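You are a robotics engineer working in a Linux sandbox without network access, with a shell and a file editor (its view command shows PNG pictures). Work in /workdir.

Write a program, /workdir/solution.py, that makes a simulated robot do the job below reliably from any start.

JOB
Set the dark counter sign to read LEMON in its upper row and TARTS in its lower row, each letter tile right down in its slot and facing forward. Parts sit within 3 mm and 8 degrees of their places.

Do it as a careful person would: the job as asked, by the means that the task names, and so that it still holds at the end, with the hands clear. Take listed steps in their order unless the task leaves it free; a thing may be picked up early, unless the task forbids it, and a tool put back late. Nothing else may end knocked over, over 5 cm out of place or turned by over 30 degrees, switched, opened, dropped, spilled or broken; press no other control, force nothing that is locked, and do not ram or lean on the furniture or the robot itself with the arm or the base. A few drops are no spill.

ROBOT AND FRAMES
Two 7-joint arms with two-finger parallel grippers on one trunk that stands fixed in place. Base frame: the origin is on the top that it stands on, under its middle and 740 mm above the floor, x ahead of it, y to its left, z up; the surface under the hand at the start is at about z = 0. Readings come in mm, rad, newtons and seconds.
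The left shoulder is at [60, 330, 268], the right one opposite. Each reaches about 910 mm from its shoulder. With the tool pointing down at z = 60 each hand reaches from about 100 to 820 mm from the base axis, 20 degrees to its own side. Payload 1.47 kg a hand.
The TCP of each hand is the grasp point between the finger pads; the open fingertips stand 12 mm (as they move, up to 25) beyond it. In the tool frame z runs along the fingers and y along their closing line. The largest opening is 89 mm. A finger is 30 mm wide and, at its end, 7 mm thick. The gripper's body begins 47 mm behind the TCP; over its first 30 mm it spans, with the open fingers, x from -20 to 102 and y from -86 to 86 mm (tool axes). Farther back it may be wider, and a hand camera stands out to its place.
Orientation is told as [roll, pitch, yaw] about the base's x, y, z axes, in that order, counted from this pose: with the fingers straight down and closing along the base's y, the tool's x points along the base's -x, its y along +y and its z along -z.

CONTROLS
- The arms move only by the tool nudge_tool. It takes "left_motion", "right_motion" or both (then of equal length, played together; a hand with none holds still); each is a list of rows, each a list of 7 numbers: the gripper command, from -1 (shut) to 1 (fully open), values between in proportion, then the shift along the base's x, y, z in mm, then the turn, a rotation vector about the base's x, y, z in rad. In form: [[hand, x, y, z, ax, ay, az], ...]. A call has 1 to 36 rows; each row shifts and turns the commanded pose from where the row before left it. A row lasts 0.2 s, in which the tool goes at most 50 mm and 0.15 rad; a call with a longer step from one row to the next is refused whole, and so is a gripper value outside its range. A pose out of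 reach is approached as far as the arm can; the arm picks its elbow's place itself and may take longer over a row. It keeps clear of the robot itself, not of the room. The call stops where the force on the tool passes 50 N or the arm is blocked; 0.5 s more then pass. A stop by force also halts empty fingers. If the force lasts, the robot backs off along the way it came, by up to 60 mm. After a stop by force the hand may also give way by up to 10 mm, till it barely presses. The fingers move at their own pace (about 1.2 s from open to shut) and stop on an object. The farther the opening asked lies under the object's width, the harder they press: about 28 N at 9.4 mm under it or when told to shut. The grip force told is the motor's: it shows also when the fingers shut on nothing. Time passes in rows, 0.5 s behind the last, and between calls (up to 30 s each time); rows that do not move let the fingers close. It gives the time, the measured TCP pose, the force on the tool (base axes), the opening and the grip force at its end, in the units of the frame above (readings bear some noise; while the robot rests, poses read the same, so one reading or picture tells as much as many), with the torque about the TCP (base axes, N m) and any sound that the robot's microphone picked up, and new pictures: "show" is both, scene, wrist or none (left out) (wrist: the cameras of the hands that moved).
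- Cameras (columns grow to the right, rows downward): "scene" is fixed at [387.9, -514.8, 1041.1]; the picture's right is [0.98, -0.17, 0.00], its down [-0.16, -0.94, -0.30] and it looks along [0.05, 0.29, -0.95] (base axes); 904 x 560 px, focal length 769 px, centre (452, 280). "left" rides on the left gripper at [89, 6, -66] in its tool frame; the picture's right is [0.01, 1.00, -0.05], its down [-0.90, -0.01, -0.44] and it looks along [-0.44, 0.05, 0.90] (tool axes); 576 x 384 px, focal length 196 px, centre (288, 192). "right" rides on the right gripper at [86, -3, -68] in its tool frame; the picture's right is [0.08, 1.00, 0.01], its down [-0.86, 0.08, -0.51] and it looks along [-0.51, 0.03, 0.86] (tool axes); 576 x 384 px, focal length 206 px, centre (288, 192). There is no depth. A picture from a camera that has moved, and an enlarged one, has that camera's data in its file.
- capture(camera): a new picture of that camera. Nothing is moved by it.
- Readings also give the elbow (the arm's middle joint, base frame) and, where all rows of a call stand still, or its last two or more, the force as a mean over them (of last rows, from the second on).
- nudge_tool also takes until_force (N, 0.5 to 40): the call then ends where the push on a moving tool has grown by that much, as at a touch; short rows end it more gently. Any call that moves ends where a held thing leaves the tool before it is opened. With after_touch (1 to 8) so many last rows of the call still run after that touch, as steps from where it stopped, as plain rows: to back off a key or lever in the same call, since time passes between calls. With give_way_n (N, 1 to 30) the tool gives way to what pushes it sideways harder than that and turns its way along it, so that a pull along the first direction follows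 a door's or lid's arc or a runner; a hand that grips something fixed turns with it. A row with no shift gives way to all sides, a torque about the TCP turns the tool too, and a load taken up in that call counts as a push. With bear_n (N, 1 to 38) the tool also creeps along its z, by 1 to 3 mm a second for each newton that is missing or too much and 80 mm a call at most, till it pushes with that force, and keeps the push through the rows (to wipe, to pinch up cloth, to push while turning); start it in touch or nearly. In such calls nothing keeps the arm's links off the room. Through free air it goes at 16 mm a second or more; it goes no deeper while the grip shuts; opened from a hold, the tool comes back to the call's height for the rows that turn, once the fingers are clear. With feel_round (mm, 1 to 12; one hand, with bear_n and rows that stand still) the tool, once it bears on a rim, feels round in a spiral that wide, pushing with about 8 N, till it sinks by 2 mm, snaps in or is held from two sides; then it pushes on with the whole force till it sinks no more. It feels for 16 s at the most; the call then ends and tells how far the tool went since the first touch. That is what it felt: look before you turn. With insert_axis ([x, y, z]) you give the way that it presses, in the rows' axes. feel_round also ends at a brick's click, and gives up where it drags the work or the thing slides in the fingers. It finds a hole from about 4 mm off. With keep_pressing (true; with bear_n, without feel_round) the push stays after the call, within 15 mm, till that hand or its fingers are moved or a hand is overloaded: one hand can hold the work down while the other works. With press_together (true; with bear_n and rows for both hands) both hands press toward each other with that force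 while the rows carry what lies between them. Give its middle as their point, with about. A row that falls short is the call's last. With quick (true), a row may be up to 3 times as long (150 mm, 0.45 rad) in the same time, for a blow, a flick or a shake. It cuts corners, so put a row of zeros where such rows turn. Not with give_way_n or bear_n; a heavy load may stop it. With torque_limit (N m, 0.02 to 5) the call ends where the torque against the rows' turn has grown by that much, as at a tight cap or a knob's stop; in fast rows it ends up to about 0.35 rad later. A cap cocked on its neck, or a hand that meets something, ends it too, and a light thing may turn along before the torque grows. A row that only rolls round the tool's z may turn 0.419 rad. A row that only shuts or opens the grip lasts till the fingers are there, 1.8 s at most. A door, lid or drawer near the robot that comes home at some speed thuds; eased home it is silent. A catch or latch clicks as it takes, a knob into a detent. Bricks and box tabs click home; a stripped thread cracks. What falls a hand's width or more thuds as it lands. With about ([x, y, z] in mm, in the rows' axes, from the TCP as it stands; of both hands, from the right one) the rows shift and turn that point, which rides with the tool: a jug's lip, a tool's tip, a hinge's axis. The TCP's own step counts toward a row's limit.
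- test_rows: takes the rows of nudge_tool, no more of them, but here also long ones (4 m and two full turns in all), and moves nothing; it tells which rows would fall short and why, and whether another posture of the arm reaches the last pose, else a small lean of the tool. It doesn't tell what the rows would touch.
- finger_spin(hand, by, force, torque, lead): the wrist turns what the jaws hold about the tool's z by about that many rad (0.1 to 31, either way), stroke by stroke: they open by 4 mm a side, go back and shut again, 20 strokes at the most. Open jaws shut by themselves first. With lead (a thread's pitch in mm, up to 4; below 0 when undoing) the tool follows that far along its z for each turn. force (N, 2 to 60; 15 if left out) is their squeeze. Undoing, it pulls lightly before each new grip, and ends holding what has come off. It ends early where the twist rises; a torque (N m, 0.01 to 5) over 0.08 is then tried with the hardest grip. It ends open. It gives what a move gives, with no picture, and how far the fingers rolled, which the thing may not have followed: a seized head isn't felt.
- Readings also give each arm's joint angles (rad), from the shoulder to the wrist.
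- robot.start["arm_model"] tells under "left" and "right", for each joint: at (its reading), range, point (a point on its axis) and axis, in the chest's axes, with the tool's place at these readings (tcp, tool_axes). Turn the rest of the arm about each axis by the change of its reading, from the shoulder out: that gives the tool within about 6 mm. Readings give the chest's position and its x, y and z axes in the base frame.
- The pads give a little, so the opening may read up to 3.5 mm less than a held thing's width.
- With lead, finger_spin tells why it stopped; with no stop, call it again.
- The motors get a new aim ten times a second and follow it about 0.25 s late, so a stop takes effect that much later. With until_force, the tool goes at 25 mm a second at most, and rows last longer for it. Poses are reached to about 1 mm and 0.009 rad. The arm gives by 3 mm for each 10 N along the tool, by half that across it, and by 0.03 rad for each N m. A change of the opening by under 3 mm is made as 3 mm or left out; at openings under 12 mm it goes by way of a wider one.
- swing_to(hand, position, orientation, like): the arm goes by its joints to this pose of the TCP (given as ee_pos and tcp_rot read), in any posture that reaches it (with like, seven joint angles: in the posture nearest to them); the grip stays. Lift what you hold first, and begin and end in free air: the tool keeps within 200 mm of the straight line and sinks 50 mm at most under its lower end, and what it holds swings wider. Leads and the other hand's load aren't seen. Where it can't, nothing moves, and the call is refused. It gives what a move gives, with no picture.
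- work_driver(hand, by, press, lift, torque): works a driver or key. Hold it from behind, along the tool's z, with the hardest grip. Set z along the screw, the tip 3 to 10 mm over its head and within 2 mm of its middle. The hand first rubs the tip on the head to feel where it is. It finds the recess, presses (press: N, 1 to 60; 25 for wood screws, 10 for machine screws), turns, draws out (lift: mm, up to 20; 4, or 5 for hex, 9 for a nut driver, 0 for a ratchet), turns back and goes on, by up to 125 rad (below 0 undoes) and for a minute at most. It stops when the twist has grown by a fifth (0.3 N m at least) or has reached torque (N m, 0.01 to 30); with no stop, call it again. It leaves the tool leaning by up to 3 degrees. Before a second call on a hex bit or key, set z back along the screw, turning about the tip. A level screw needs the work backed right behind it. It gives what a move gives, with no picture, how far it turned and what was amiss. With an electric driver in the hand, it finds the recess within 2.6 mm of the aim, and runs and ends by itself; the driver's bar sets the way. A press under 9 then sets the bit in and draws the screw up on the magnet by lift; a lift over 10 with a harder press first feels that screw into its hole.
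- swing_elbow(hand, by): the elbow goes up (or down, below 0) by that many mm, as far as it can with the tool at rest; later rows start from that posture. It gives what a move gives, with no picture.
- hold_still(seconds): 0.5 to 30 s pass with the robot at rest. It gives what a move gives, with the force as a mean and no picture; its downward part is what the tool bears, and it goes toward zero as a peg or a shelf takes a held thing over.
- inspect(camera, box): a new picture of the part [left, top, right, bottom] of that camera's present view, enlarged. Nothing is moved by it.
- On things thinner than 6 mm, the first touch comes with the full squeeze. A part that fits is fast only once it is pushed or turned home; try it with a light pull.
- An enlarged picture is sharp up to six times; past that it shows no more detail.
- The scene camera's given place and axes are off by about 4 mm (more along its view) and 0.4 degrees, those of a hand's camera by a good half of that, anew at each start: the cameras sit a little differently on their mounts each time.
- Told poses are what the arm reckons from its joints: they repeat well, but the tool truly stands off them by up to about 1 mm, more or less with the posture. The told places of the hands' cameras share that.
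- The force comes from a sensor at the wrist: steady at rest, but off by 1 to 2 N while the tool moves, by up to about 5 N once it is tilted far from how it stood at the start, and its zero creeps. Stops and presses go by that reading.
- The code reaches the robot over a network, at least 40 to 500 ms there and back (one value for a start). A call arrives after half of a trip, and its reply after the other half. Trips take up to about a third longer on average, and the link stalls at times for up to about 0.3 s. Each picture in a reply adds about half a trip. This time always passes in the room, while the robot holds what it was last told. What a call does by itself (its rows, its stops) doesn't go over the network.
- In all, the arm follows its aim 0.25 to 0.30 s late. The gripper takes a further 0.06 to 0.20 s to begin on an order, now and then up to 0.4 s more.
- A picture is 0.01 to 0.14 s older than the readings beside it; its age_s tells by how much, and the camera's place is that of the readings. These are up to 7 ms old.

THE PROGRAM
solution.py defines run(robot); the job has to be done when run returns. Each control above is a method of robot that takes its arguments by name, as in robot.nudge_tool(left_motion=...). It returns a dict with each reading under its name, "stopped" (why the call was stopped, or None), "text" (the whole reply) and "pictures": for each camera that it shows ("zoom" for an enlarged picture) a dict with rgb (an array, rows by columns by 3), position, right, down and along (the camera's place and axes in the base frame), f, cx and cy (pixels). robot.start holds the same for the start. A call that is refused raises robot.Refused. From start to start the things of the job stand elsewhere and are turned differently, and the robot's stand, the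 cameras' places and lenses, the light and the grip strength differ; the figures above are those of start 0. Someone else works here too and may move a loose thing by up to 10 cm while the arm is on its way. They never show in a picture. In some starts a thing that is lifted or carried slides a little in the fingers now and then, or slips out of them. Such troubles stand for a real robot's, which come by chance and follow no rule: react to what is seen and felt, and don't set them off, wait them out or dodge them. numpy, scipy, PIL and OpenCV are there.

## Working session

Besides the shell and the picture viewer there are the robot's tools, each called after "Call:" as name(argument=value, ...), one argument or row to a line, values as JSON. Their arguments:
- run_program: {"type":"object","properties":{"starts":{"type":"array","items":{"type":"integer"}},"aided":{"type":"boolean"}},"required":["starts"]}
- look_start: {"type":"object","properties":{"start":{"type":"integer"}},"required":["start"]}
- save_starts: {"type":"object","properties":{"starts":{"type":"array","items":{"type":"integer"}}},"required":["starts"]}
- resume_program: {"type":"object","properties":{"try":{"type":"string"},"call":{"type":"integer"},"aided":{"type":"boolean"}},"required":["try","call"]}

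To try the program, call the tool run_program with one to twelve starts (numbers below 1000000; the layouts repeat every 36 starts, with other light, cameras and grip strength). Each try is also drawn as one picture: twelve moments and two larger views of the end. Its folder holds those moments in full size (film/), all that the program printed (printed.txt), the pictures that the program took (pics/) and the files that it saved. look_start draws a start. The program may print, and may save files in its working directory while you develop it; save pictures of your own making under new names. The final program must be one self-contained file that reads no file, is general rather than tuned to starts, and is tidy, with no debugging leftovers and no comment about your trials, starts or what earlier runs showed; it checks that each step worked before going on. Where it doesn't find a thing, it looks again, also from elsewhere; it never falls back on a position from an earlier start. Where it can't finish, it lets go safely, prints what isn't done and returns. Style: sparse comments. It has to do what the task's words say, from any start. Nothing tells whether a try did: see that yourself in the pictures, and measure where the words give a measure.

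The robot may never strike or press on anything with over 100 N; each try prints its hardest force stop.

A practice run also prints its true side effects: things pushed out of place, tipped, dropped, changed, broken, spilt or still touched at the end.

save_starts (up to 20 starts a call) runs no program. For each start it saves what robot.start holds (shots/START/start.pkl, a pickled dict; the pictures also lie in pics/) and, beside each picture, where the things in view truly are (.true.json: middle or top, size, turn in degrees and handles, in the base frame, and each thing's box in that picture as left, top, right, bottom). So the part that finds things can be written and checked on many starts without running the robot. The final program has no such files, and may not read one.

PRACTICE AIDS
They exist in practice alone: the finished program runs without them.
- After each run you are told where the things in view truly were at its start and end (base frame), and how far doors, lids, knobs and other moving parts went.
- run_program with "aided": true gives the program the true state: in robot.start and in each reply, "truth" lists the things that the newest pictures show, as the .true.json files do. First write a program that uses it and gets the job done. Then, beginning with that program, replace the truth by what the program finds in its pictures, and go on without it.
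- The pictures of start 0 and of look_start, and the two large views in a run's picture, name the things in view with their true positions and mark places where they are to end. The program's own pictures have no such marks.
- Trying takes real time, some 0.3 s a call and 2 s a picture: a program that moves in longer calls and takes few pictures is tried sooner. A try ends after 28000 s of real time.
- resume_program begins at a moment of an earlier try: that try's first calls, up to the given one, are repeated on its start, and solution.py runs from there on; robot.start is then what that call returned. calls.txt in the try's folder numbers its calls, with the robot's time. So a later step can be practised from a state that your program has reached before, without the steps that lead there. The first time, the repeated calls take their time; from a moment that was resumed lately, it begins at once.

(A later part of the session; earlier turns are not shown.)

```bash
cd /workdir && wc -l src/*.py && cat src/a_geometry.py src/b_arm.py src/c_view.py
```

```text
   122 src/a_geometry.py
   169 src/b_arm.py
   202 src/c_view.py
   245 src/d_fit.py
   191 src/e_things.py
   345 src/f_rig.py
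   279 src/g_scene.py
   255 src/h_look.py
   148 src/i_plan.py
   224 src/j_job.py
  2180 total
"""Sets the counter sign to LEMON / TARTS: maps the counter, reads the tiles, seats and checks each."""
import itertools
from collections import namedtuple
from functools import cached_property

import cv2
import numpy as np
from scipy import ndimage
from scipy.spatial.transform import Rotation

WORDS = ("LEMON", "TARTS")
HANDS = ("left", "right")
X, Y, Z = np.eye(3)
TOOL_DOWN = np.diag([-1.0, 1.0, -1.0])
FULL_OPEN = 89.0


class Trouble(Exception):
    """A step did not work."""


class Surprise(Trouble):
    """Things are not as the map has them; the robot has to look again before it goes on."""


# ---------------------------------------------------------------- geometry

def turn(vector):
    return Rotation.from_rotvec(vector).as_matrix()


def turn_of(matrix):
    return Rotation.from_matrix(matrix).as_rotvec()


def norm(v):
    return np.sqrt(np.sum(np.square(v), axis=-1))


def unit(v):
    return v / np.maximum(norm(v), 1e-9)[..., None]


def wrap(angle):
    return (angle + np.pi) % (2 * np.pi) - np.pi


def angle_between(a, b):
    return float(norm(turn_of(a[:3, :3] @ b[:3, :3].T)))


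def frame(position=(0, 0, 0), axes=np.eye(3)):
    position, axes = np.asarray(position, float), np.asarray(axes, float)
    T = np.zeros(np.broadcast_shapes(position.shape[:-1], axes.shape[:-2]) + (4, 4))
    T[..., :3, :3], T[..., :3, 3], T[..., 3, 3] = axes, position, 1
    return T


def inverse(T):
    return np.linalg.inv(T)


def apply(T, points):
    return np.asarray(points, float) @ np.swapaxes(T[..., :3, :3], -1, -2) + T[..., None, :3, 3]


def shifted(T, shift):
    return frame(T[..., :3, 3] + shift, T[..., :3, :3])


def grid(*axes):
    return np.stack(np.meshgrid(*axes, indexing="ij"), -1).reshape(-1, len(axes)).astype(float)


def box(T, low, high, rounding=0.0):
    """A solid (frame, half sizes, radius of its upright edges) between two corners given in T."""
    low, high = np.asarray(low, float), np.asarray(high, float)
    return T @ frame((low + high) / 2), np.abs(high - low) / 2, rounding


def corners(solid):
    return apply(solid[0], grid((-1, 1), (-1, 1), (-1, 1)) * solid[1])


def distance_to(solids, points):
    """Signed distance from each point to the nearest solid."""
    flat = points.reshape(-1, 3)
    best = np.full(len(flat), 150.0)
    for T, half, rounding in solids:
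        q = np.abs((flat - T[:3, 3]) @ T[:3, :3]) - half
        near = np.flatnonzero((q[:, 0] < best) & (q[:, 1] < best) & (q[:, 2] < best))
        a, b, c = q[near, 0] + rounding, q[near, 1] + rounding, q[near, 2]
        side = np.hypot(np.maximum(a, 0), np.maximum(b, 0)) + np.minimum(np.maximum(a, b), 0) - rounding
        d = np.hypot(np.maximum(side, 0), np.maximum(c, 0)) + np.minimum(np.maximum(side, c), 0)
        best[near] = np.minimum(best[near], d)
    return best.reshape(points.shape[:-1])


def hidden(eyes, points, solids, grow=0.0):
    """Whether a solid, grown by so much, lies between each eye and its point."""
    rays = eyes - points
    out = np.zeros(rays.shape[:-1], bool)
    for T, half, rounding in solids:
        axes = T[:3, :3]
        if rounding:
            axes = np.c_[axes, axes @ unit(X + Y), axes @ unit(X - Y)]
            half = np.r_[half, [(half[0] + half[1] - 2 * rounding) / np.sqrt(2) + rounding] * 2]
        enter, leave = 0, 1
        for axis, size in zip(axes.T, half + grow):
            offset, slope = points @ axis - T[:3, 3] @ axis, rays @ axis + 1e-9
            middle, span = -offset / slope, size / np.abs(slope)
            enter, leave = np.maximum(enter, middle - span), np.minimum(leave, middle + span)
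        out |= enter < leave
    return out


def behind_balls(eye, points, balls):
    rays = points - eye
    to_ball = balls[:, :3] - eye
    along = np.clip(unit(rays) @ to_ball.T, 0, norm(rays)[:, None])
    miss = norm(to_ball) ** 2 - 2 * along * (unit(rays) @ to_ball.T) + along ** 2
    return ((miss < balls[:, 3] ** 2) & (along > 0)).any(1)


# ---------------------------------------------------------------- the robot's own shape

# Balls (link, x, y, z, radius) about the right shoulder, with all joints at zero; the left arm mirrors them.
LINK_BALLS = np.array([
    (1, 0, 0, -55, 50), (1, 0, 0, 0, 50), (1, 0, 45, 0, 48),
    (2, 0, 78, 0, 51), (2, 0, 84, 60, 46), (2, 0, 78, 120, 51), (2, 0, 15, 120, 50), (2, 0, 0, 175, 49),
    (3, 12, 0, 235, 48), (3, 50, 0, 290, 47), (3, 52, -40, 293, 46),
    (4, 52, -70, 293, 48), (4, 14, -76, 345, 43), (4, -25, -68, 398, 46), (4, -25, -5, 402, 44),
    (4, -25, 0, 455, 42),
    (5, -25, -8, 505, 40), (5, -25, -45, 545, 35), (5, -25, -68, 590, 35), (5, -25, -58, 635, 43),
    (6, -25, -5, 635, 44), (6, -65, 0, 640, 44), (6, -101, 0, 600, 45), (6, -101, 0, 665, 42),
    (6, -101, 0, 715, 54)], float)


def tip_reach(width):
    """How far the fingertips stand beyond the TCP: they swing on 55 mm links."""
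    return np.sqrt(55.0 ** 2 - (width / 2 - 9) ** 2) - 29.8


def finger_balls(width):
    tip, pad = tip_reach(width), width / 2
    plate = grid(np.linspace(-11.5, 11.5, 5), [pad + 3.5], tip - np.linspace(3.5, 38, 7), [3.7])
    ends = grid((-14.5, 14.5), (pad + 1, pad + 6), [tip - 0.5], [0.6])
    back = grid((-8, 0, 8), [pad + 9], tip - np.linspace(16, 40, 4), [4.7])
    pivot, joint = np.array([35.0, -91.0]), np.array([pad + 26, tip - 61])
    along = unit(joint - pivot)
    bend = pivot + 42 * along + 18 * np.array([along[1], -along[0]])
    links = [(0, y, z, 10.5) for y, z in
             ((pad + 10, tip - 47), (pad + 18, tip - 55), joint - (1, 1), (joint + bend) / 2, bend, (bend + pivot) / 2)]
    one = np.vstack([plate, ends, back, links])
    return np.vstack([one, one * (1, -1, 1, 1)])


def rough_finger_balls(width):
    tip, pad = tip_reach(width), width / 2
    return np.array([(0, s * y, z, r) for s in (-1, 1) for y, z, r in
                     ((pad + 4, tip - 10, 19), (pad + 10, tip - 38, 20), (pad + 25, tip - 72, 22))])


def palm_balls(lens):
    front = grid([0], np.linspace(-32, 32, 4), [-64], [23])
    middle = grid([0], (-22, 0, 22), [-90], [32])
    back = grid([0], (-13, 13), [-125], [41])
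    case = grid([-45], [0], (-108, -90), [22])
    camera = [(*(lens + (5, 0, -9)), 22), (*(lens * 0.75 + (4, 0, -42)), 14), (*(lens * 0.5 + (8, 0, -72)), 14)]
    return np.vstack([front, middle, back, case, camera])


def hand_solids(tool, width):
    tip, pad = tip_reach(width), width / 2
    solids = [box(tool, (-22, -52, -150), (22, 52, -46)), box(tool, (-38, -52, -150), (38, 52, -85))]
    for s in (-1, 1):
        solids += [box(tool, (-16, s * pad, tip - 44), (16, s * (pad + 7), tip)),
                   box(tool, (-13, s * (pad + 6), tip - 44), (13, s * (pad + 14), tip - 10)),
                   box(tool, (-11, s * (pad + 2), -95), (11, s * (pad + 22), tip - 38)),
                   box(tool, (-11, s * 10, -95), (11, s * (pad + 44), tip - 48))]
    return solids


def trunk_solids():
    """The mast between the arms: its foot, its plate and its leaning post."""
    origin = frame()
    post = frame((-8, 0, 105), turn(-0.255 * Y))
    return [box(origin, (-56, -56, -12), (56, 56, 46), 56), box(origin, (-45, -42, 40), (45, 42, 88), 30),
            box(origin, (-112, -28, 85), (74, 28, 111), 6), box(post, (-20, -17, 0), (20, 17, 900), 12)]


class Arm:
    """Kinematics of one arm; joint vectors may come in batches."""

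    def __init__(self, model, chest):
        self.limits = np.array(model["range"], float)
        T, axes, points = frame(chest), [], []
        for at, point, axis in zip(model["at"], model["point"], unit(np.array(model["axis"], float))):
            axes.append(T[:3, :3] @ axis)
            points.append(apply(T, [point])[0])
            T = T @ frame(point, turn(-at * axis)) @ frame(-np.array(point))
        self.axes, self.points = np.array(axes), np.array(points)
        self.tool = T @ frame(model["tcp"], turn(turn_of(np.array(model["tool_axes"]).T)))
        self.shoulder = self.points[0]
        self.signs = np.sign(self.axes.sum(1))
        self.bulk = LINK_BALLS[:, 1:4] * (1, -np.sign(self.shoulder[1]), 1) + self.shoulder
        self.skews = [np.cross(np.eye(3), a) for a in self.axes]
        foot = frame(self.shoulder * (1, 1, 0))
        self.base = [box(foot, (-48, -48, 0), (48, 48, 215), 48), box(foot, (-64, -64, -12), (64, 64, 16), 64),
                     box(foot, (-74, -74, -12), (74, 74, 2)), box(foot, (-100, -25, 0), (0, 25, 65))]

    def links(self, q):
        q = np.atleast_2d(q)
        out = [frame(np.zeros((len(q), 3)))]
        for i, K in enumerate(self.skews):
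            R = np.eye(3) + np.sin(q[:, i, None, None]) * K + (1 - np.cos(q[:, i, None, None])) * (K @ K)
            out.append(out[-1] @ frame(self.points[i] - R @ self.points[i], R))
        return np.stack(out, 1)

    def pose(self, q):
        T = self.links(q)[:, 7] @ self.tool
        return T if np.ndim(q) == 2 else T[0]

    def balls(self, q, on_tool):
        """Centres (n, balls, 3) and radii of the links' balls, then of those given in the tool frame."""
        links = self.links(q)
        own = links[:, LINK_BALLS[:, 0].astype(int)]
        centres = np.einsum("nkij,kj->nki", own[..., :3, :3], self.bulk) + own[..., :3, 3]
        tool = apply(links[:, 7] @ self.tool, on_tool[:, :3])
        return np.concatenate([centres, tool], 1), np.r_[LINK_BALLS[:, 4], on_tool[:, 3]]

    def follow(self, goals, q, rounds=30, clamp=False):
        """Least joint motion from q to the goals, and whether each was reached."""
        q = np.array(q, float, ndmin=2)
        goals = np.broadcast_to(goals, (len(q), 4, 4))
        busy = np.arange(len(q))
        for _ in range(rounds):
            links = self.links(q[busy])
            tool = links[:, 7] @ self.tool
            error = np.c_[(goals[busy, :3, 3] - tool[:, :3, 3]) / 300,
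                          turn_of(goals[busy, :3, :3] @ tool[:, :3, :3].swapaxes(1, 2))]
            far = norm(error) > 3e-4
            busy, links, tool, error = busy[far], links[far, :7], tool[far], error[far]
            if not len(busy):
                break
            axes = np.einsum("nkij,kj->nki", links[..., :3, :3], self.axes)
            points = np.einsum("nkij,kj->nki", links[..., :3, :3], self.points) + links[..., :3, 3]
            Jt = np.concatenate([np.cross(axes, tool[:, None, :3, 3] - points) / 300, axes], 2)
            step = (Jt @ np.linalg.solve(Jt.swapaxes(1, 2) @ Jt + 1e-3 * np.eye(6), error[..., None]))[..., 0]
            q[busy] += step * np.minimum(1, 0.3 / np.abs(step).max(1))[:, None]
            if clamp:
                q[:, :6] = np.clip(q[:, :6], self.limits[:6, 0] + 0.1, self.limits[:6, 1] - 0.1)
        reached = np.ones(len(q), bool)
        reached[busy] = False
        return q, reached

    def slack(self, q):
        return np.minimum(q - self.limits[:, 0], self.limits[:, 1] - q).min(-1)

    def postures(self, goals, leans=(0.0,)):
        """Postures that reach the goals with the elbow leaning so far aside: (goal index, joints)."""
        goals = np.reshape(goals, (-1, 4, 4))
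        index = np.repeat(np.arange(len(goals)), len(leans))
        lean = np.tile(leans, len(goals))
        G = goals[index]
        wrist = G[:, :3, 3] - 247 * G[:, :3, 2] - self.shoulder
        heading = np.arctan2(wrist[:, 1], wrist[:, 0])
        facing = turn(np.outer(heading, Z))
        wrist = wrist - 76 * unit(np.cross(G[:, :3, 2], facing[:, :, 1]))
        upper, fore, span = 297.7, 351.2, np.clip(norm(wrist), 125, 640)
        rise = np.arctan2(wrist[:, 2], np.sum(wrist * facing[:, :, 0], 1))
        pitch = np.pi / 2 - rise - np.arccos((upper ** 2 + span ** 2 - fore ** 2) / (2 * upper * span)) - 0.177
        elbow = np.pi + 0.4 - np.arccos((upper ** 2 + fore ** 2 - span ** 2) / (2 * upper * fore))
        upper_arm = turn(unit(wrist) * lean[:, None]) @ facing @ turn(np.outer(pitch, Y))
        hand = (upper_arm @ turn(np.outer(elbow, Y))).swapaxes(1, 2) @ G[:, :3, :3] @ self.tool[:3, :3].T
        shoulder, wrist_joints = self._angles(upper_arm), self._angles(hand)
        shoulder = np.where((np.abs(shoulder[0][:, 2]) < np.pi / 2)[:, None], *shoulder)
        seeds = np.vstack([np.c_[shoulder, elbow, w] for w in wrist_joints])
        keep = np.abs(seeds[:, 4]) < 2.2
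        index = np.tile(index, 2)[keep]
        q, reached = self.follow(goals[index], seeds[keep] * self.signs, clamp=True)
        q[:, 6] = wrap(q[:, 6])
        good = reached & (self.slack(q) > 0.06)
        return index[good], q[good]

    @staticmethod
    def _angles(R):
        """Both sets of z-y-z angles of the rotations."""
        a, c = np.arctan2(R[:, 1, 2], R[:, 0, 2]), np.arctan2(R[:, 2, 1], -R[:, 2, 0])
        b = np.arccos(np.clip(R[:, 2, 2], -1, 1))
        return np.c_[a, b, c], np.c_[wrap(a + np.pi), -b, wrap(c + np.pi)]


# ---------------------------------------------------------------- cameras and colours

COUNTER, PALE, WOOD, DARK, SEEN = range(5)


def log_colours(rgb, blur):
    """Per pixel: green against red, green against blue, and brightness."""
    L = np.log(cv2.GaussianBlur(rgb.astype(np.float32), (0, 0), blur) + 8)
    return np.stack([L[..., 1] - L[..., 0], L[..., 1] - L[..., 2], L[..., 1]], -1)


def ramp(value, zero, one):
    return np.clip((value - zero) / (one - zero), 0, 1)


def camera_frame(picture):
    axes = np.array([picture["right"], picture["down"], picture["along"]], float).T
    return frame(picture["position"], turn(turn_of(axes)))


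def greenest(colours):
    """The greenest of the frequent colours."""
    colours = colours[colours[:, 2] > np.median(colours[:, 2]) - 0.6]
    edges = np.arange(-2, 2, 0.005)
    density = ndimage.gaussian_filter(np.histogram2d(colours[:, 0], colours[:, 1], (edges, edges))[0], 2.0)
    peaks = np.argwhere((density == ndimage.maximum_filter(density, 9)) & (density > 0.04 * density.max()))
    weight, peaks = density[tuple(peaks.T)], edges[peaks] + 0.0025
    green = peaks[np.argmax(weight * (peaks[:, 0] > peaks[:, 0].max() - 0.04))]
    return np.median(colours[norm(colours[:, :2] - green) < 0.035], axis=0)


class Camera:
    def __init__(self, name, picture, tool=None):
        self.name = name
        self.f = float(picture["f"])
        self.centre = np.array([picture["cx"], picture["cy"]], float)
        self.size = np.array(picture["rgb"].shape[1::-1])
        self.mount = None if tool is None else inverse(tool) @ camera_frame(picture)
        self.error = np.zeros(6)
        self.green, self.to_grey = None, np.array([-0.11, -0.07])

    def correction(self, extra=0.0):
        error = self.error + extra
        return frame(error[:3], turn(error[3:]))

    def learn_grey(self, views, counter):
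        """Takes the step from the green counter to the grey wall as this camera's measure of colour."""
        across = np.arange(counter.low[1], counter.high[1], 10)
        wall = apply(counter.pose, grid([counter.high[0]], across, np.arange(20, 300, 10)))
        steps = np.vstack([v.colours_at(wall) - v.green for v in views if v.camera is self])
        steps = steps[steps[:, 0] < -0.05]
        if len(steps) > 100:
            self.to_grey = np.clip(np.median(steps[:, :2], axis=0), -0.2, (-0.09, 0))
            for view in views:
                vars(view).pop("materials", None)


class View:
    """One picture, with what of the robot stood in it."""

    def __init__(self, camera, picture, solids, balls, scene):
        self.camera, self.solids, self.balls = camera, solids, balls
        self.rgb = np.asarray(picture["rgb"])
        self.told, self.error = camera_frame(picture), np.zeros(6)
        self.f = float(picture["f"])
        self.centre = np.array([picture["cx"], picture["cy"]], float) - 0.5
        self.colours = log_colours(self.rgb, 0.8)
        width, height = camera.size
        rays = self.rays(grid(np.arange(1.5, height, 4), np.arange(1.5, width, 4))[:, ::-1])
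        ends = self.eye + rays * np.minimum(self.eye[2] / np.maximum(-rays[:, 2:], 1e-3), 3000)
        robot = hidden(self.eye, ends, solids, 2) | behind_balls(self.eye, ends, balls + (0, 0, 0, 9))
        robot = ndimage.binary_dilation(robot.reshape(height // 4, -1))
        self.clear = ~np.kron(robot, np.ones((4, 4), bool))
        bare = self.colours[1::4, 1::4][~robot & scene.bare(self.eye, ends).reshape(robot.shape)]
        if camera.green is None or len(bare) > 500:
            green = greenest(bare if len(bare) else self.colours.reshape(-1, 3))
            if camera.green is None or self.f < 1.01 * camera.f or norm((green - camera.green)[:2]) < 0.08:
                camera.green = green
        self.green = camera.green

    @property
    def pose(self):
        return self.told @ self.camera.correction(self.error)

    @property
    def eye(self):
        return self.pose[:3, 3]

    @property
    def tool(self):
        return self.told @ inverse(self.camera.mount)

    def project(self, points):
        pose = self.pose
        local = (points - pose[:3, 3]) @ pose[:3, :3]
        return self.centre + self.f * local[..., :2] / np.maximum(local[..., 2:], 1e-3)

    def rays(self, pixels):
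        return unit(np.c_[(pixels - self.centre) / self.f, np.ones(len(pixels))]) @ self.pose[:3, :3].T

    def within(self, pixels, border=0):
        return np.all((pixels >= border) & (pixels <= self.camera.size - 1 - border), -1)

    def behind_robot(self, points):
        return hidden(self.eye, points, self.solids, 0.5) | behind_balls(self.eye, points, self.balls)

    def shows(self, points, solids):
        return self.within(self.project(points)) & ~self.behind_robot(points) & ~hidden(self.eye, points, solids)

    def colours_at(self, points):
        pixels = self.project(points)
        column, row = np.rint(pixels[self.within(pixels)]).astype(int).T
        return self.colours[row, column][self.clear[row, column]]

    @cached_property
    def materials(self):
        """Per pixel, how much it looks like counter, tile, wood and dark wood; last, whether it counts."""
        tones, to_grey = self.colours - self.green, self.camera.to_grey
        red, yellow, light = tones[..., 0] / to_grey[0], (to_grey[1] - tones[..., 1]) / to_grey[0], tones[..., 2]
        counter = ramp(red, 0.6, 0.38) * ramp(light, -1.3, -1.0)
        warm = ramp(red + 0.4 * yellow, 1.95, 2.35)
        dark = warm * ramp(light + 0.25 * yellow, -0.05, -0.35)
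        pale = (1 - counter) * (1 - warm) * ramp(light, -0.75, -0.45)
        layers = [counter, pale, warm - dark, dark, np.ones_like(red)]
        return (np.stack(layers, -1) * self.clear[..., None]).astype(np.float32)

    @cached_property
    def contrasts(self):
        return self.colours * np.array([3.0, 1.5, 1.0], np.float32)

    def worth(self, points, solids=()):
        """How well the points are seen: from near, from above and with nothing in the way."""
        rays = self.eye - points
        seen = sample(self.materials[..., SEEN], self.project(points)) * ~hidden(self.eye, points, solids)
        return seen * np.minimum(1, 450 / norm(rays)) ** 3 * ramp(unit(rays)[..., 2], 0.25, 0.7)


def sample(image, pixels):
    """Bilinear samples of an image, zero outside it."""
    flat = np.clip(pixels.reshape(-1, 2), -9, 5000).astype(np.float32)
    rows = np.vstack([flat, np.zeros((1024 - len(flat) % 1024, 2), np.float32)]).reshape(-1, 1024, 2)
    layers = image.reshape(image.shape[:2] + (-1,))
    parts = [cv2.remap(np.ascontiguousarray(layers[..., i:i + 4]), rows, None, cv2.INTER_LINEAR)
             for i in range(0, layers.shape[2], 4)]
    values = np.hstack([p.reshape(rows.shape[0] * 1024, -1) for p in parts])[:len(flat)]
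    return values.reshape(pixels.shape[:-1] + image.shape[2:])


class Counter:
    """The green top: a frame whose x points at the wall, and the top's extent in it."""

    def __init__(self, views):
        step = 6.0
        xs, ys = np.arange(-700, 1400, step), np.arange(-1300, 1300, step)
        cells = grid(xs, ys, [-4]).reshape(len(xs), len(ys), 3)
        green, border = np.zeros((2, len(xs), len(ys)), bool)
        for view in views:
            steep = view.eye[2] > 0.3 * norm(cells - view.eye)
            seen = sample(view.materials, view.project(cells)) * steep[..., None]
            here = ndimage.binary_opening(seen[..., COUNTER] > 0.5, iterations=2)
            other = ndimage.binary_opening(seen[..., SEEN] - seen[..., COUNTER] > 0.5, iterations=2)
            green |= here
            border |= here & ndimage.binary_dilation(other)
        labels, _ = ndimage.label(ndimage.binary_dilation(green, iterations=5))
        green &= labels == np.argmax(np.bincount(labels[green]))
        rim, border = cells[green & ~ndimage.binary_erosion(green)], cells[border & green]
        angles = np.radians(np.arange(0, 360, 0.25))
        normals = np.c_[np.cos(angles), np.sin(angles), 0 * angles]
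        outermost = np.sort(rim @ normals.T, axis=0)[-12]
        support = np.exp(-np.square((border @ normals.T - outermost + 4) / 10)).sum(0)
        sides = np.argmax(support.reshape(4, -1).sum(0)) + 360 * np.arange(4)
        long_sides = min((sides[::2], sides[1::2]), key=lambda pair: outermost[pair].sum())
        wall = max(long_sides, key=lambda k: self._wall_likeness(views, rim, normals[k]))
        self.pose = frame(axes=turn(angles[wall] * Z))
        local = np.sort(rim @ self.pose[:3, :2], axis=0)
        self.low, self.high = local[12], local[-12]
        depth = border @ self.pose[:3, 0]
        self.high[0] = np.median(np.r_[depth[depth > self.high[0] - 25], self.high[0]])

    @staticmethod
    def _wall_likeness(views, rim, normal):
        """The wall is lighter and less red than the floor beyond the opposite rim, and rather ahead than behind."""
        along = np.cross(Z, normal)
        strip = grid(np.max(rim @ normal) + np.arange(20, 200, 10), np.linspace(min(rim @ along), max(rim @ along), 99))
        tones = np.vstack([v.colours_at(strip @ [normal, along]) - v.green for v in views])
        red, yellow, light = np.median(tones, axis=0) if len(tones) > 30 else (-0.17, -0.05, -0.2)
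        return light + 3 * (red - yellow) + 0.6 * normal[0]

    def inset(self, points):
        """How far the points lie inside the top's rim."""
        local = points @ self.pose[:3, :2]
        return np.minimum(local - self.low, self.high - local).min(-1)

    def from_wall(self, points):
        return self.high[0] - points @ self.pose[:3, 0]

    def neighbours(self):
        """Room kept for the counters to both sides and for what stands on them."""
        return [box(self.pose, (self.low[0], edge + side * gap, -50), (self.high[0], edge + side * 900, top))
                for edge, side in ((self.low[1], -1), (self.high[1], 1)) for gap, top in ((0, 40), (130, 260))]
```

```bash
cd /workdir && cat src/d_fit.py src/e_things.py
```

```text
# ---------------------------------------------------------------- shapes and their fit to pictures

# Proportions of the set at scale 1; the scale itself is measured on the sign.
TILE_HALF = np.array([18.0, 7.0, 22.0])
TANG_HALF = np.array([13.0, 4.5, 6.0])
TILE_FOOT = TILE_HALF[2] + 2 * TANG_HALF[2]
TILE_ROUNDING, TANG_ROUNDING = 1.0, 1.5
SLOT_PITCH, SLOT_DEPTH = 46.0, 11.5
SLOT_HALF = np.array([13.5, 5.0])
SLOT_CHAMFER = 0.8
RACK_HALF_DEPTH, RACK_END, RACK_STEP, RACK_FEET = 48.0, 6.0, 10.2, 1.0
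ROW_PLACES = ((29.0, 54.0), (-25.0, 24.0))
FINGER_STEPS = np.array([(16.0, 2.6, 6.9, 3.2, 12.0), (7.9, 9.9, 13.9, 12.1, 20.0)])


def edge(a, b, normal_1, normal_2, rounding=0.0, piece=6.0, trim=1.5):
    """Short pieces of an edge: rows of (middle, half extent, both face normals, rounding)."""
    a, b = np.asarray(a, float), np.asarray(b, float)
    a, b = a + trim * unit(b - a), b - trim * unit(b - a)
    count = max(1, round(norm(b - a) / piece))
    return [np.r_[a + (b - a) * (k + 0.5) / count, (b - a) / count / 2, normal_1, normal_2, rounding]
            for k in range(count)]


def box_edges(centre, half, rounding):
    rows = []
    for i, j, k in ((0, 1, 2), (1, 2, 0), (2, 0, 1)):
        for s, t in grid((-1, 1), (-1, 1)):
            n1, n2, along = s * np.eye(3)[j], t * np.eye(3)[k], np.eye(3)[i] * half
            middle = centre + (n1 + n2) * half
            rows += edge(middle - along, middle + along, n1, n2, rounding, piece=4.0)
    return rows


def tile_edges():
    tang = np.array(box_edges((0, 0, TANG_HALF[2] - TILE_FOOT), TANG_HALF, 0.0))
    tang[tang[:, 2] < 0.1 - TILE_FOOT, 12] = TANG_ROUNDING
    return np.vstack([box_edges(np.zeros(3), TILE_HALF, TILE_ROUNDING), tang[tang[:, 2] < -TILE_HALF[2] - 1]])


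def rack_edges(columns):
    end = X * (columns * SLOT_PITCH / 2 + RACK_END)
    (_, high), (_, low) = ROW_PLACES
    profile = np.array([(0, -RACK_HALF_DEPTH, RACK_FEET), (0, -RACK_HALF_DEPTH, low), (0, RACK_STEP, low),
                        (0, RACK_STEP, high), (0, RACK_HALF_DEPTH, high), (0, RACK_HALF_DEPTH, RACK_FEET)])
    faces = (-Y, Z, -Y, Z, Y, -Z)
    rows = []
    for k, point in enumerate(profile):
        if k != 2:
            rows += edge(point - end, point + end, faces[k - 1], faces[k], piece=9.0)
        for side in (-1, 1):
            rows += edge(point + side * end, profile[(k + 1) % 6] + side * end, side * X, faces[k])
    for (y, z), column in itertools.product(ROW_PLACES, range(columns)):
        mouth = np.array([(column - (columns - 1) / 2) * SLOT_PITCH, y, z - SLOT_CHAMFER])
        for out, along in ((X, Y), (-X, Y), (Y, X), (-Y, X)):
            half = np.r_[SLOT_HALF, 0]
            rows += edge(mouth + (out - along) * half, mouth + (out + along) * half, unit(Z - out), -out, piece=8.0)
    return np.array(rows)


def finger_edges(width):
    rows = []
    for side, (x, inner, outer, back, length) in itertools.product((-1, 1), FINGER_STEPS):
        corner = np.array([x, side * (width / 2 + outer), tip_reach(width) - back])
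        rows += edge(corner, corner + side * (inner - outer) * Y, X, Z, piece=0.8, trim=0.7)
        rows += edge(corner, corner - length * Z, X, side * Y, piece=2.5, trim=1.5)
    return np.array(rows)


class Outline:
    """The edges of one thing that one picture should show, and where they are found in it."""

    def __init__(self, view, thing, others=(), behind_robot=True):
        self.view, self.thing = view, thing
        edges = thing.edges
        to_eye = unit(apply(inverse(thing.pose), [view.eye]) / thing.scale - edges[:, :3])
        facing = np.sort([np.sum(to_eye * edges[:, 6:9], 1), np.sum(to_eye * edges[:, 9:12], 1)], axis=0)
        outward = edges[:, 6:9] + edges[:, 9:12]
        grazed = unit(np.cross(to_eye, edges[:, 3:6]))
        grazed *= np.sign(np.sum(grazed * outward, 1))[:, None]
        rim = facing[0] < 0
        points = edges[:, :3] + edges[:, 12:] * (np.where(rim[:, None], grazed, unit(outward)) - outward)
        shown = (facing[1] > 0.05) & (rim | (facing[0] > 0.07))
        for end in (-1, 1):
            ends = self._placed(edges[:, :3] + end * edges[:, 3:6] + 2.5 * to_eye + 0.1 * outward)
            shown &= view.within(view.project(ends), 3) & ~hidden(view.eye, ends, thing.solids())
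            shown &= ~hidden(view.eye, ends, others, 0.7)
            if behind_robot:
                shown &= ~view.behind_robot(ends)
        self.points, self.extents, self.rim = points[shown], edges[shown, 3:6], rim[shown]
        self.zoom = view.f / np.maximum((self._placed(self.points) - view.eye) @ view.pose[:3, 2], 20)
        self.found = self.normals = self.weights = None

    def _placed(self, points):
        return apply(self.thing.pose, points * self.thing.scale)

    def pixels(self):
        return self.view.project(self._placed(self.points))

    def profiles(self, reach, steps):
        """Edge strength across each piece, at offsets (pixels) of up to reach mm."""
        middle = self.pixels()
        along = self.view.project(self._placed(self.points + self.extents)) - middle
        self.normals = unit(along[:, ::-1] * (-1, 1))
        spacing = np.maximum(reach * self.zoom, 3.0) / steps
        offsets = spacing[:, None] * np.arange(-steps - 1, steps + 2)
        spots = (middle[:, None, None] + offsets[:, :, None, None] * self.normals[:, None, None]
                 + np.linspace(-1, 1, 7)[:, None] * along[:, None, None])
        colours = sample(self.view.contrasts, spots).mean(2)
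        return offsets[:, 1:-1], norm(colours[:, 2:] - colours[:, :-2]) / np.minimum(2 * spacing, 2.5)[:, None]

    def search(self, reach):
        offsets, strength = self.profiles(reach, int(np.clip(2 * reach * self.zoom.max(), 8, 40)))
        before, at, after = strength[:, :-2], strength[:, 1:-1], strength[:, 2:]
        nearness = np.exp(-1.5 * np.square(offsets[:, 1:-1] / offsets[:, -1:]))
        merit = ((at >= before) & (at > after)) * np.sqrt(at) * nearness
        rows, best = np.arange(len(at)), merit.argmax(1)
        before, at, after = before[rows, best], at[rows, best], after[rows, best]
        between = np.clip((after - before) / np.maximum(4 * at - 2 * before - 2 * after, 1e-6), -1, 1)
        offset = offsets[rows, best + 1] + between * (offsets[:, 1] - offsets[:, 0])
        self.found = self.pixels() + offset[:, None] * self.normals
        self.weights = ramp(at, 0.012, 0.05) * (merit.max(1) > 0)

    def misses(self):
        """Distances in mm between the edges and their finds."""
        return np.sum((self.pixels() - self.found) * self.normals, 1) / self.zoom

    def spread(self):
        return np.hypot(np.where(self.rim, 0.12, 0.25), 0.35 / self.zoom)

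    def match(self):
        """The share of the edges that are found in their place."""
        return float(np.mean((self.weights > 0.1) & (np.abs(self.misses()) < 0.2 + 2.5 * self.spread())))


class Unknown:
    """Some values to be fitted: how far off each may be, and how a change of them is made."""

    def __init__(self, doubts, change, so_far=0.0):
        self.doubts, self.change = np.array(doubts, float), change
        self.total = np.zeros(len(self.doubts)) + so_far


def freedom(thing, doubts, axes=np.eye(3)):
    """Lets a thing shift along and turn about the axes: six doubts, zero where it cannot."""
    free = np.flatnonzero(doubts)

    def change(values):
        step = np.zeros(6)
        step[free] = values
        thing.pose = frame(thing.pose[:3, 3] + axes @ step[:3], turn(axes @ step[3:]) @ thing.pose[:3, :3])

    return Unknown(np.array(doubts)[free], change)


def resizing(things, doubt):
    def change(values):
        for thing in things:
            thing.scale += values[0]

    return Unknown([doubt], change)


def mounting(camera):
    def change(values):
        camera.error = camera.error + values

    return Unknown((2.5, 2.5, 4.5, 0.004, 0.004, 0.004), change, camera.error)


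def wobble(view):
    """The arm's own error at the place where one picture was taken."""
    def change(values):
        view.error = view.error + values

    return Unknown((0.5, 0.5, 0.5, 5e-4, 5e-4, 5e-4), change, view.error)


SLIDING = (10, 10, 0, 0, 0, 0.3)


def fit(make_outlines, unknowns, reaches=(3.0, 2.0, 1.2, 0.8)):
    """Moves the unknowns until the edges lie on those in the pictures; gives the last outlines."""
    doubts = np.concatenate([u.doubts for u in unknowns])
    outlines = []
    for reach in reaches:
        outlines = [o for o in make_outlines() if len(o.points) >= 4]
        if not outlines:
            break
        for outline in outlines:
            outline.search(reach)
        spread = np.concatenate([o.spread() for o in outlines])
        found = np.concatenate([o.weights for o in outlines])
        misses = np.concatenate([o.misses() for o in outlines])
        columns = []
        for unknown in unknowns:
            for step in np.diag(unknown.doubts * 1e-3):
                unknown.change(step)
                columns.append((np.concatenate([o.misses() for o in outlines]) - misses) * 1e3)
                unknown.change(-step)
        J, total = np.array(columns).T, np.concatenate([u.total for u in unknowns]) / doubts
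        step = np.zeros(len(doubts))
        for tolerance in np.geomspace(reach, reach / 8, 6):
            weights = found / spread ** 2 / (1 + np.square((misses + J @ step) / np.hypot(tolerance, 1.5 * spread))) ** 2
            step = -np.linalg.solve((J.T * weights) @ J + np.eye(len(step)), (J.T * weights) @ misses + total)
        parts = np.split(step * doubts, np.cumsum([len(u.doubts) for u in unknowns]))
        for unknown, part in zip(unknowns, parts):
            unknown.change(part)
            unknown.total += part
    return outlines


def tally(outlines):
    """The share of the edges that were found in their place, and how many were in sight."""
    count = sum(len(o.points) for o in outlines)
    return sum(o.match() * len(o.points) for o in outlines) / max(count, 1), count


def best_shift(outline, motions, reach):
    """Of the trial motions (frames, applied in the base frame), the one that lays most edges on the picture's."""
    offsets, strength = outline.profiles(reach, 60)
    strength = ndimage.gaussian_filter1d(np.minimum(strength, 0.08), 2.0, axis=1)
    moved = outline.view.project(apply(motions @ outline.thing.pose, outline.points * outline.thing.scale))
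    across = np.sum((moved - outline.pixels()) * outline.normals, -1)
    column = np.rint(60 + 60 * across / offsets[:, -1]).astype(int)
    hits = strength[np.arange(len(strength)), np.clip(column, 0, 120)] * ((column >= 0) & (column <= 120))
    return motions[np.argmax(hits.sum(1))]


class Fingers:
    """The fingers as one picture saw them: they tie its camera to the tool."""
    scale = 1.0

    def __init__(self, view, width):
        self.view, self.pose, self.edges = view, view.tool, finger_edges(width)

    def solids(self):
        return []

    def align_camera(self):
        axes, steps = self.view.pose[:3, :3], np.linspace(-9, 9, 37)
        motion = best_shift(Outline(self.view, self, behind_robot=False), frame(grid(steps, steps, [0]) @ axes.T), 14)
        self.view.camera.error[:3] -= motion[:3, 3] @ axes


# ---------------------------------------------------------------- the things on the counter

FLIP = frame(axes=turn(np.pi * Z))
# Turn and height of a tile's middle as it stands, lies on a face, lies on a side and stands on its head.
RESTS = ((np.eye(3), TILE_FOOT), (turn(-np.pi / 2 * X), TILE_HALF[1]), (turn(np.pi / 2 * Y), TILE_HALF[0]),
         (turn(np.pi * Y), TILE_HALF[2]))


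def probes(points, counter=0.0, pale=0.0, wood=0.0, dark=0.0):
    """Points of a thing, with what each material seen there says for it."""
    return np.c_[points, np.tile([counter, pale, wood, dark], (len(points), 1)) / len(points)]


def ring(x, y, z):
    return np.vstack([grid(np.linspace(-x, x, 12), (-y, y), [z]), grid((-x, x), np.linspace(-y, y, 10), [z])])


class Tile:
    """Frame: the middle of the pale body, x to the reader's right, y to the back, z up from the tang."""
    edges = tile_edges()

    def __init__(self, pose, scale, seat=None):
        self.pose, self.scale, self.seat = pose, scale, seat
        self.letter, self.back_known = None, False
        self.views, self.looks = [], 0
        self.tries, self.relays, self.home = [], 0, None

    def solids(self):
        half, tang = TILE_HALF * self.scale, TANG_HALF * self.scale
        return [box(self.pose, -half, half), box(self.pose @ frame(-Z * (half[2] + tang[2])), -tang, tang)]

    def bounds(self, margin):
        half = TILE_HALF * self.scale + margin
        return corners(box(self.pose, -half - 2 * TANG_HALF[2] * Z, half))

    def lies_level(self):
        return np.abs(self.pose[2, :3]).max() > 0.9999

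    def freedom(self):
        return freedom(self, SLIDING if self.lies_level() else (5, 5, 5, 0.2, 0.2, 0.2))

    def face(self, side, across, up, standoff=0.0):
        """Points on the front (side -1) or the back (side 1), row by row as a reader sees them."""
        spots = grid(up, across)
        points = np.c_[-side * spots[:, 1], np.full(len(spots), side * (TILE_HALF[1] + standoff)), spots[:, 0]]
        return apply(self.pose, self.scale * points)

    def span(self, way):
        return 2 * self.scale * TILE_HALF[np.abs(way @ self.pose[:3, :3]).argmax()]

    def reseat(self):
        place = self.seat.pose
        self.pose = place if place[:3, 0] @ self.pose[:3, 0] > 0 else place @ FLIP

    def placed(self, pose):
        return Tile(pose, self.scale)

    def same_place(self, pose):
        turned = min(angle_between(self.pose, pose), angle_between(self.pose @ FLIP, pose))
        return norm(self.pose[:3, 3] - pose[:3, 3]) < 4 and turned < 0.2


class Rack:
    """The sign or a letter block. Frame: the middle of its foot, x to the reader's right, y to the back."""

    def __init__(self, scale, columns):
        self.pose, self.scale, self.columns = frame(), scale, columns
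        self.edges = rack_edges(columns)
        self.end = columns * SLOT_PITCH / 2 + RACK_END

    def solids(self):
        (_, high), (_, low) = ROW_PLACES
        return [box(self.pose, *self.scale * np.array([(-self.end, front, 0), (self.end, RACK_HALF_DEPTH, top)]))
                for front, top in ((-RACK_HALF_DEPTH, low), (RACK_STEP, high))]

    def bounds(self, margin):
        return np.vstack([corners((T, half + margin, 0)) for T, half, _ in self.solids()])

    def seats(self):
        return [Seat(self, row, column) for row in range(2) for column in range(self.columns)]

    def variants(self, rough):
        return [(rough, self.scale), (rough @ FLIP, self.scale)]

    def probes(self):
        across = np.linspace(8 - self.end, self.end - 8, 12)
        tops = np.vstack([grid(across, (-41, -8, 4), [23]), grid(across, (16, 41), [53])])
        colour = dict(dark=1, wood=-0.3) if self.columns == len(WORDS[0]) else dict(wood=1, dark=-0.1)
        return np.vstack([probes(tops, counter=-1, pale=0.3, **colour),
                          probes(ring(self.end + 12, RACK_HALF_DEPTH + 9, 11), counter=0.4)])


class Seat(namedtuple("Seat", "rack row column")):
    @property
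    def pose(self):
        """Of a tile that sits right down in this slot and faces forward."""
        y, z = ROW_PLACES[self.row]
        x = (self.column - (self.rack.columns - 1) / 2) * SLOT_PITCH
        return self.rack.pose @ frame(self.rack.scale * np.array([x, y, z + TILE_FOOT - SLOT_DEPTH]))


class Card:
    """The printed card: a board with two dark bars that leans back over a flat foot."""
    BOARD = frame((0, -74, 0), turn(-np.pi / 6 * X))
    PRINT = ((150, 0, 213), (128, 12, 43), (128, 99, 115))

    def __init__(self):
        self.pose, self.scale, rows = frame(), 1.0, []
        front = -self.BOARD[:3, 1]
        for x, low, high in self.PRINT:
            points = apply(self.BOARD, [(-x, 0, low), (x, 0, low), (x, 0, high), (-x, 0, high)])
            rows += [e for k in range(4) for e in edge(points[k - 1], points[k], front, front, piece=15)]
        foot = np.array([(-150, -74, 1), (-150, 74, 1), (150, 74, 1), (150, -74, 1)])
        self.edges = np.array(rows + [e for a, b in zip(foot, foot[1:]) for e in edge(a, b, Z, Z, piece=15)])

    def solids(self):
        board = self.pose @ frame(self.scale * self.BOARD[:3, 3], self.BOARD[:3, :3])
        parts = ((board, (-150, 0, 0), (150, 4, 216)), (self.pose, (-150, -74, -5), (150, 74, 1)),
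                 (board, (-105, 0, 0), (105, 125, 205)))
        return [box(T, *self.scale * np.array([low, high])) for T, low, high in parts]

    def variants(self, rough):
        return [(rough @ frame(x * X), scale) for x, scale in grid((-16, 0, 16), (0.94, 1.0, 1.06))]

    def probes(self):
        across = np.linspace(-112, 112, 9)
        bars, paper = (apply(self.BOARD, grid(across, [0], heights)) for heights in ((20, 36, 107), (55, 90, 130, 180)))
        return np.vstack([probes(bars, counter=-0.3, wood=0.5, dark=0.5), probes(paper, counter=-0.5, pale=0.5),
                          probes(grid(np.linspace(-130, 130, 9), (-60, 0, 60), [1]), counter=-1),
                          probes(ring(170, 90, 11), counter=0.4)])


# The tiles' typeface: 32 rows of 24 one-millimetre bits. The last four keep look-alikes from passing.
GLYPHS = {
    "L": "01e00003f00003f00003f00003f00003f00003f00003f00003f00003f00003f00003f00003f00003f00003f00003f000"
         "03f00003f00003f00003f00003f00003f00003f00003f00003f00003f00003ffc003ffc003ffc003ffc003ffc0007800",
    "E": "01ff8003ffc003ffc003ffc003ffc003ffc003f00003f00003f00003f00003f00003f00003f80003ffc003ffc003ffc0"
         "03ffc003ffc003f00003f00003f00003f00003f00003f00003f00003f80003ffc003ffc003ffe003ffc003ffc0007ac0",
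    "M": "600000ff83ffff83ffffc3ffffc3ffffc3ffffc3ffffc3ffffc7ffffc7ffffc7ffffe7fffbe7fffbe7bff9e7bff9e79f"
         "f9ef9ff9efbff9ffbff9ff3ff8ff3ff8ff3ff8ff3ff8ff3ff8ff3ff8ff3ff8fe3ff87e3ff87e3ff87e3ff87e3f000002",
    "O": "00000000ff0001ff8003ffc007ffe007ffe007e7e007e7e007e7e00fe7e00fe7e00fe7e00fe7e00fe7e00fe7e00fe7e0"
         "0fe7e00fe7e00fe7e00fe7e007e7e007e7e007c7e007e7e007e7e007e7e007ffe007ffe003ffc001ff8000ff00000000",
    "N": "0300000fe3f00fe3f00fe3f00fe3f00ff3f00ff3f00ff3f00ff3f00ff3f00ffbf00ffff00ffff00ffff00ffff00ffff0"
         "0fffe00ffff00fffe00fffe00fdfe00fcfe00fcff00fcff00fcfe00fcfe00fc7f00fc7e00fc7e00fc7f00fc7e0038180",
    "T": "00000007ffe007ffe007ffe007ffe007ffe000ff00007e00007e00007e00007e00007e00007e00007e00007e00007e00"
         "007e00007e00007e00007e00007e00007e00007e00007e00007e00007e00007e00007e00007e00007e00007e00000c00",
    "A": "00850001ff8001ff8003ffc003ffc003ffc003ffc003ffc003ffc003efc003e7c003e7c003e7c003e7e007e7e007e7e0"
         "07e7e007e7e007e7e007e7e007e7e007e7e007ffe007ffe00ffff00ffff00fe7f00fc3f00fc3f00fc3f00fc3f0038000",
    "R": "07fc0007ff800fffc00fffe00fffe00fffe00fe7e00fe7f00fe3f00fe3f00fe7f00fe7e00fffe00fffe00fffc00fff80"
         "0fffc00fefe00fe7e00fe7e00fe7e00fe7e00fe7e00fe7e00fe7e00fe7e00fe7e00fe7e00fe7e00fe7e007e7e003c040",
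    "S": "00000000ff0001ff8003ffc007ffc007ffe007e7e007c7e007e7e007e00007f00007f80003fc0003fe0001ff0000ff80"
         "007fc0003fc0001fe0000fe007c7e007e7e007e7e007e7e007e7e007e7e007ffe007ffe003ffc001ff8000ff00000000",
    "C": "00000000ff0001ff8003ffc007ffe007ffe007e7e007e7e007c7e007c7e007c7e007e7e007e3e007e00007e00007e000"
         "07e00007e00007e3e007e7e007e7e007e7e007e7e007e7e007e7e007e7e007ffe007ffe003ffc001ffc000ff00000000",
    "H": "07c1a00fc7f00fc7f00fc7f00fc7f00fc7f00fc7f00fc7f00fc7f00fc7f00fc7f00fe7f00ffff00ffff00ffff00ffff0"
         "0ffff00fe7f00fc7f00fc7f00fc7f00fc7f00fc7f00fc7f00fc7f00fc7f00fc7f00fc7f00fc7f00fc7f00fc3f0000000",
    "P": "00fc0007ff8007ffc007ffc007ffe00fffe007efe00fe7e00fe7e00fe7f007e7e007e7e007e7e007efe007ffe007ffe0"
         "07ffc007ff8007ff0007e00007e00007e00007e00007e00007e00007e00007e00007e00007e00007e00007c00007c000",
    "U": "00000007c3e00fc3e00fc3e007c3e007c3e007c3e007c3e007c3e007c3e007c3e007c3e007c3e007c3e007c3e007c3e0"
         "07c3e007c3e007c3e007c3e007c3e007c3e007c3e007c3e007e7e007e7e007ffe007ffe003ffc001ff8000ff00001800",
}


def face_ink(view, tile, side):
    """How dark each square millimetre of the tile's face is against the rest of it."""
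    points = tile.face(side, np.arange(-13.75, 14, 0.5), np.arange(17.75, -18, -0.5))
    light = np.exp(sample(view.colours[..., 2], view.project(points))).reshape(36, 2, 28, 2).mean((1, 3))
    return 1 - light / np.percentile(light, 85, axis=1, keepdims=True)


def read_face(view, tile, side):
    """The letter on this face, "" if it is blank, or None if that is unclear."""
    ink = face_ink(view, tile, side)
    if np.mean(ink[4:-4, 6:-6] > 0.25) < 0.02:
        return ""
    return letter_of(ink)


def letter_of(ink):
    ink = np.pad(cv2.GaussianBlur(ink.astype(np.float32), (0, 0), 0.5), 2)
    misfits = []
    for letter, bits in GLYPHS.items():
        glyph = np.unpackbits(np.frombuffer(bytes.fromhex(bits), np.uint8)).reshape(32, 24).astype(np.float32)
        likeness = max(cv2.matchTemplate(ink, ndimage.gaussian_filter(glyph, blur, mode="constant"),
                                         cv2.TM_CCOEFF_NORMED).max() for blur in (0.7, 1.2))
        misfits.append((1 - likeness, letter))
    (best, letter), (second, _) = sorted(misfits)[:2]
    DEBUG.append((best, second))
    return letter if best < 0.15 and second > 1.6 * best else None
```

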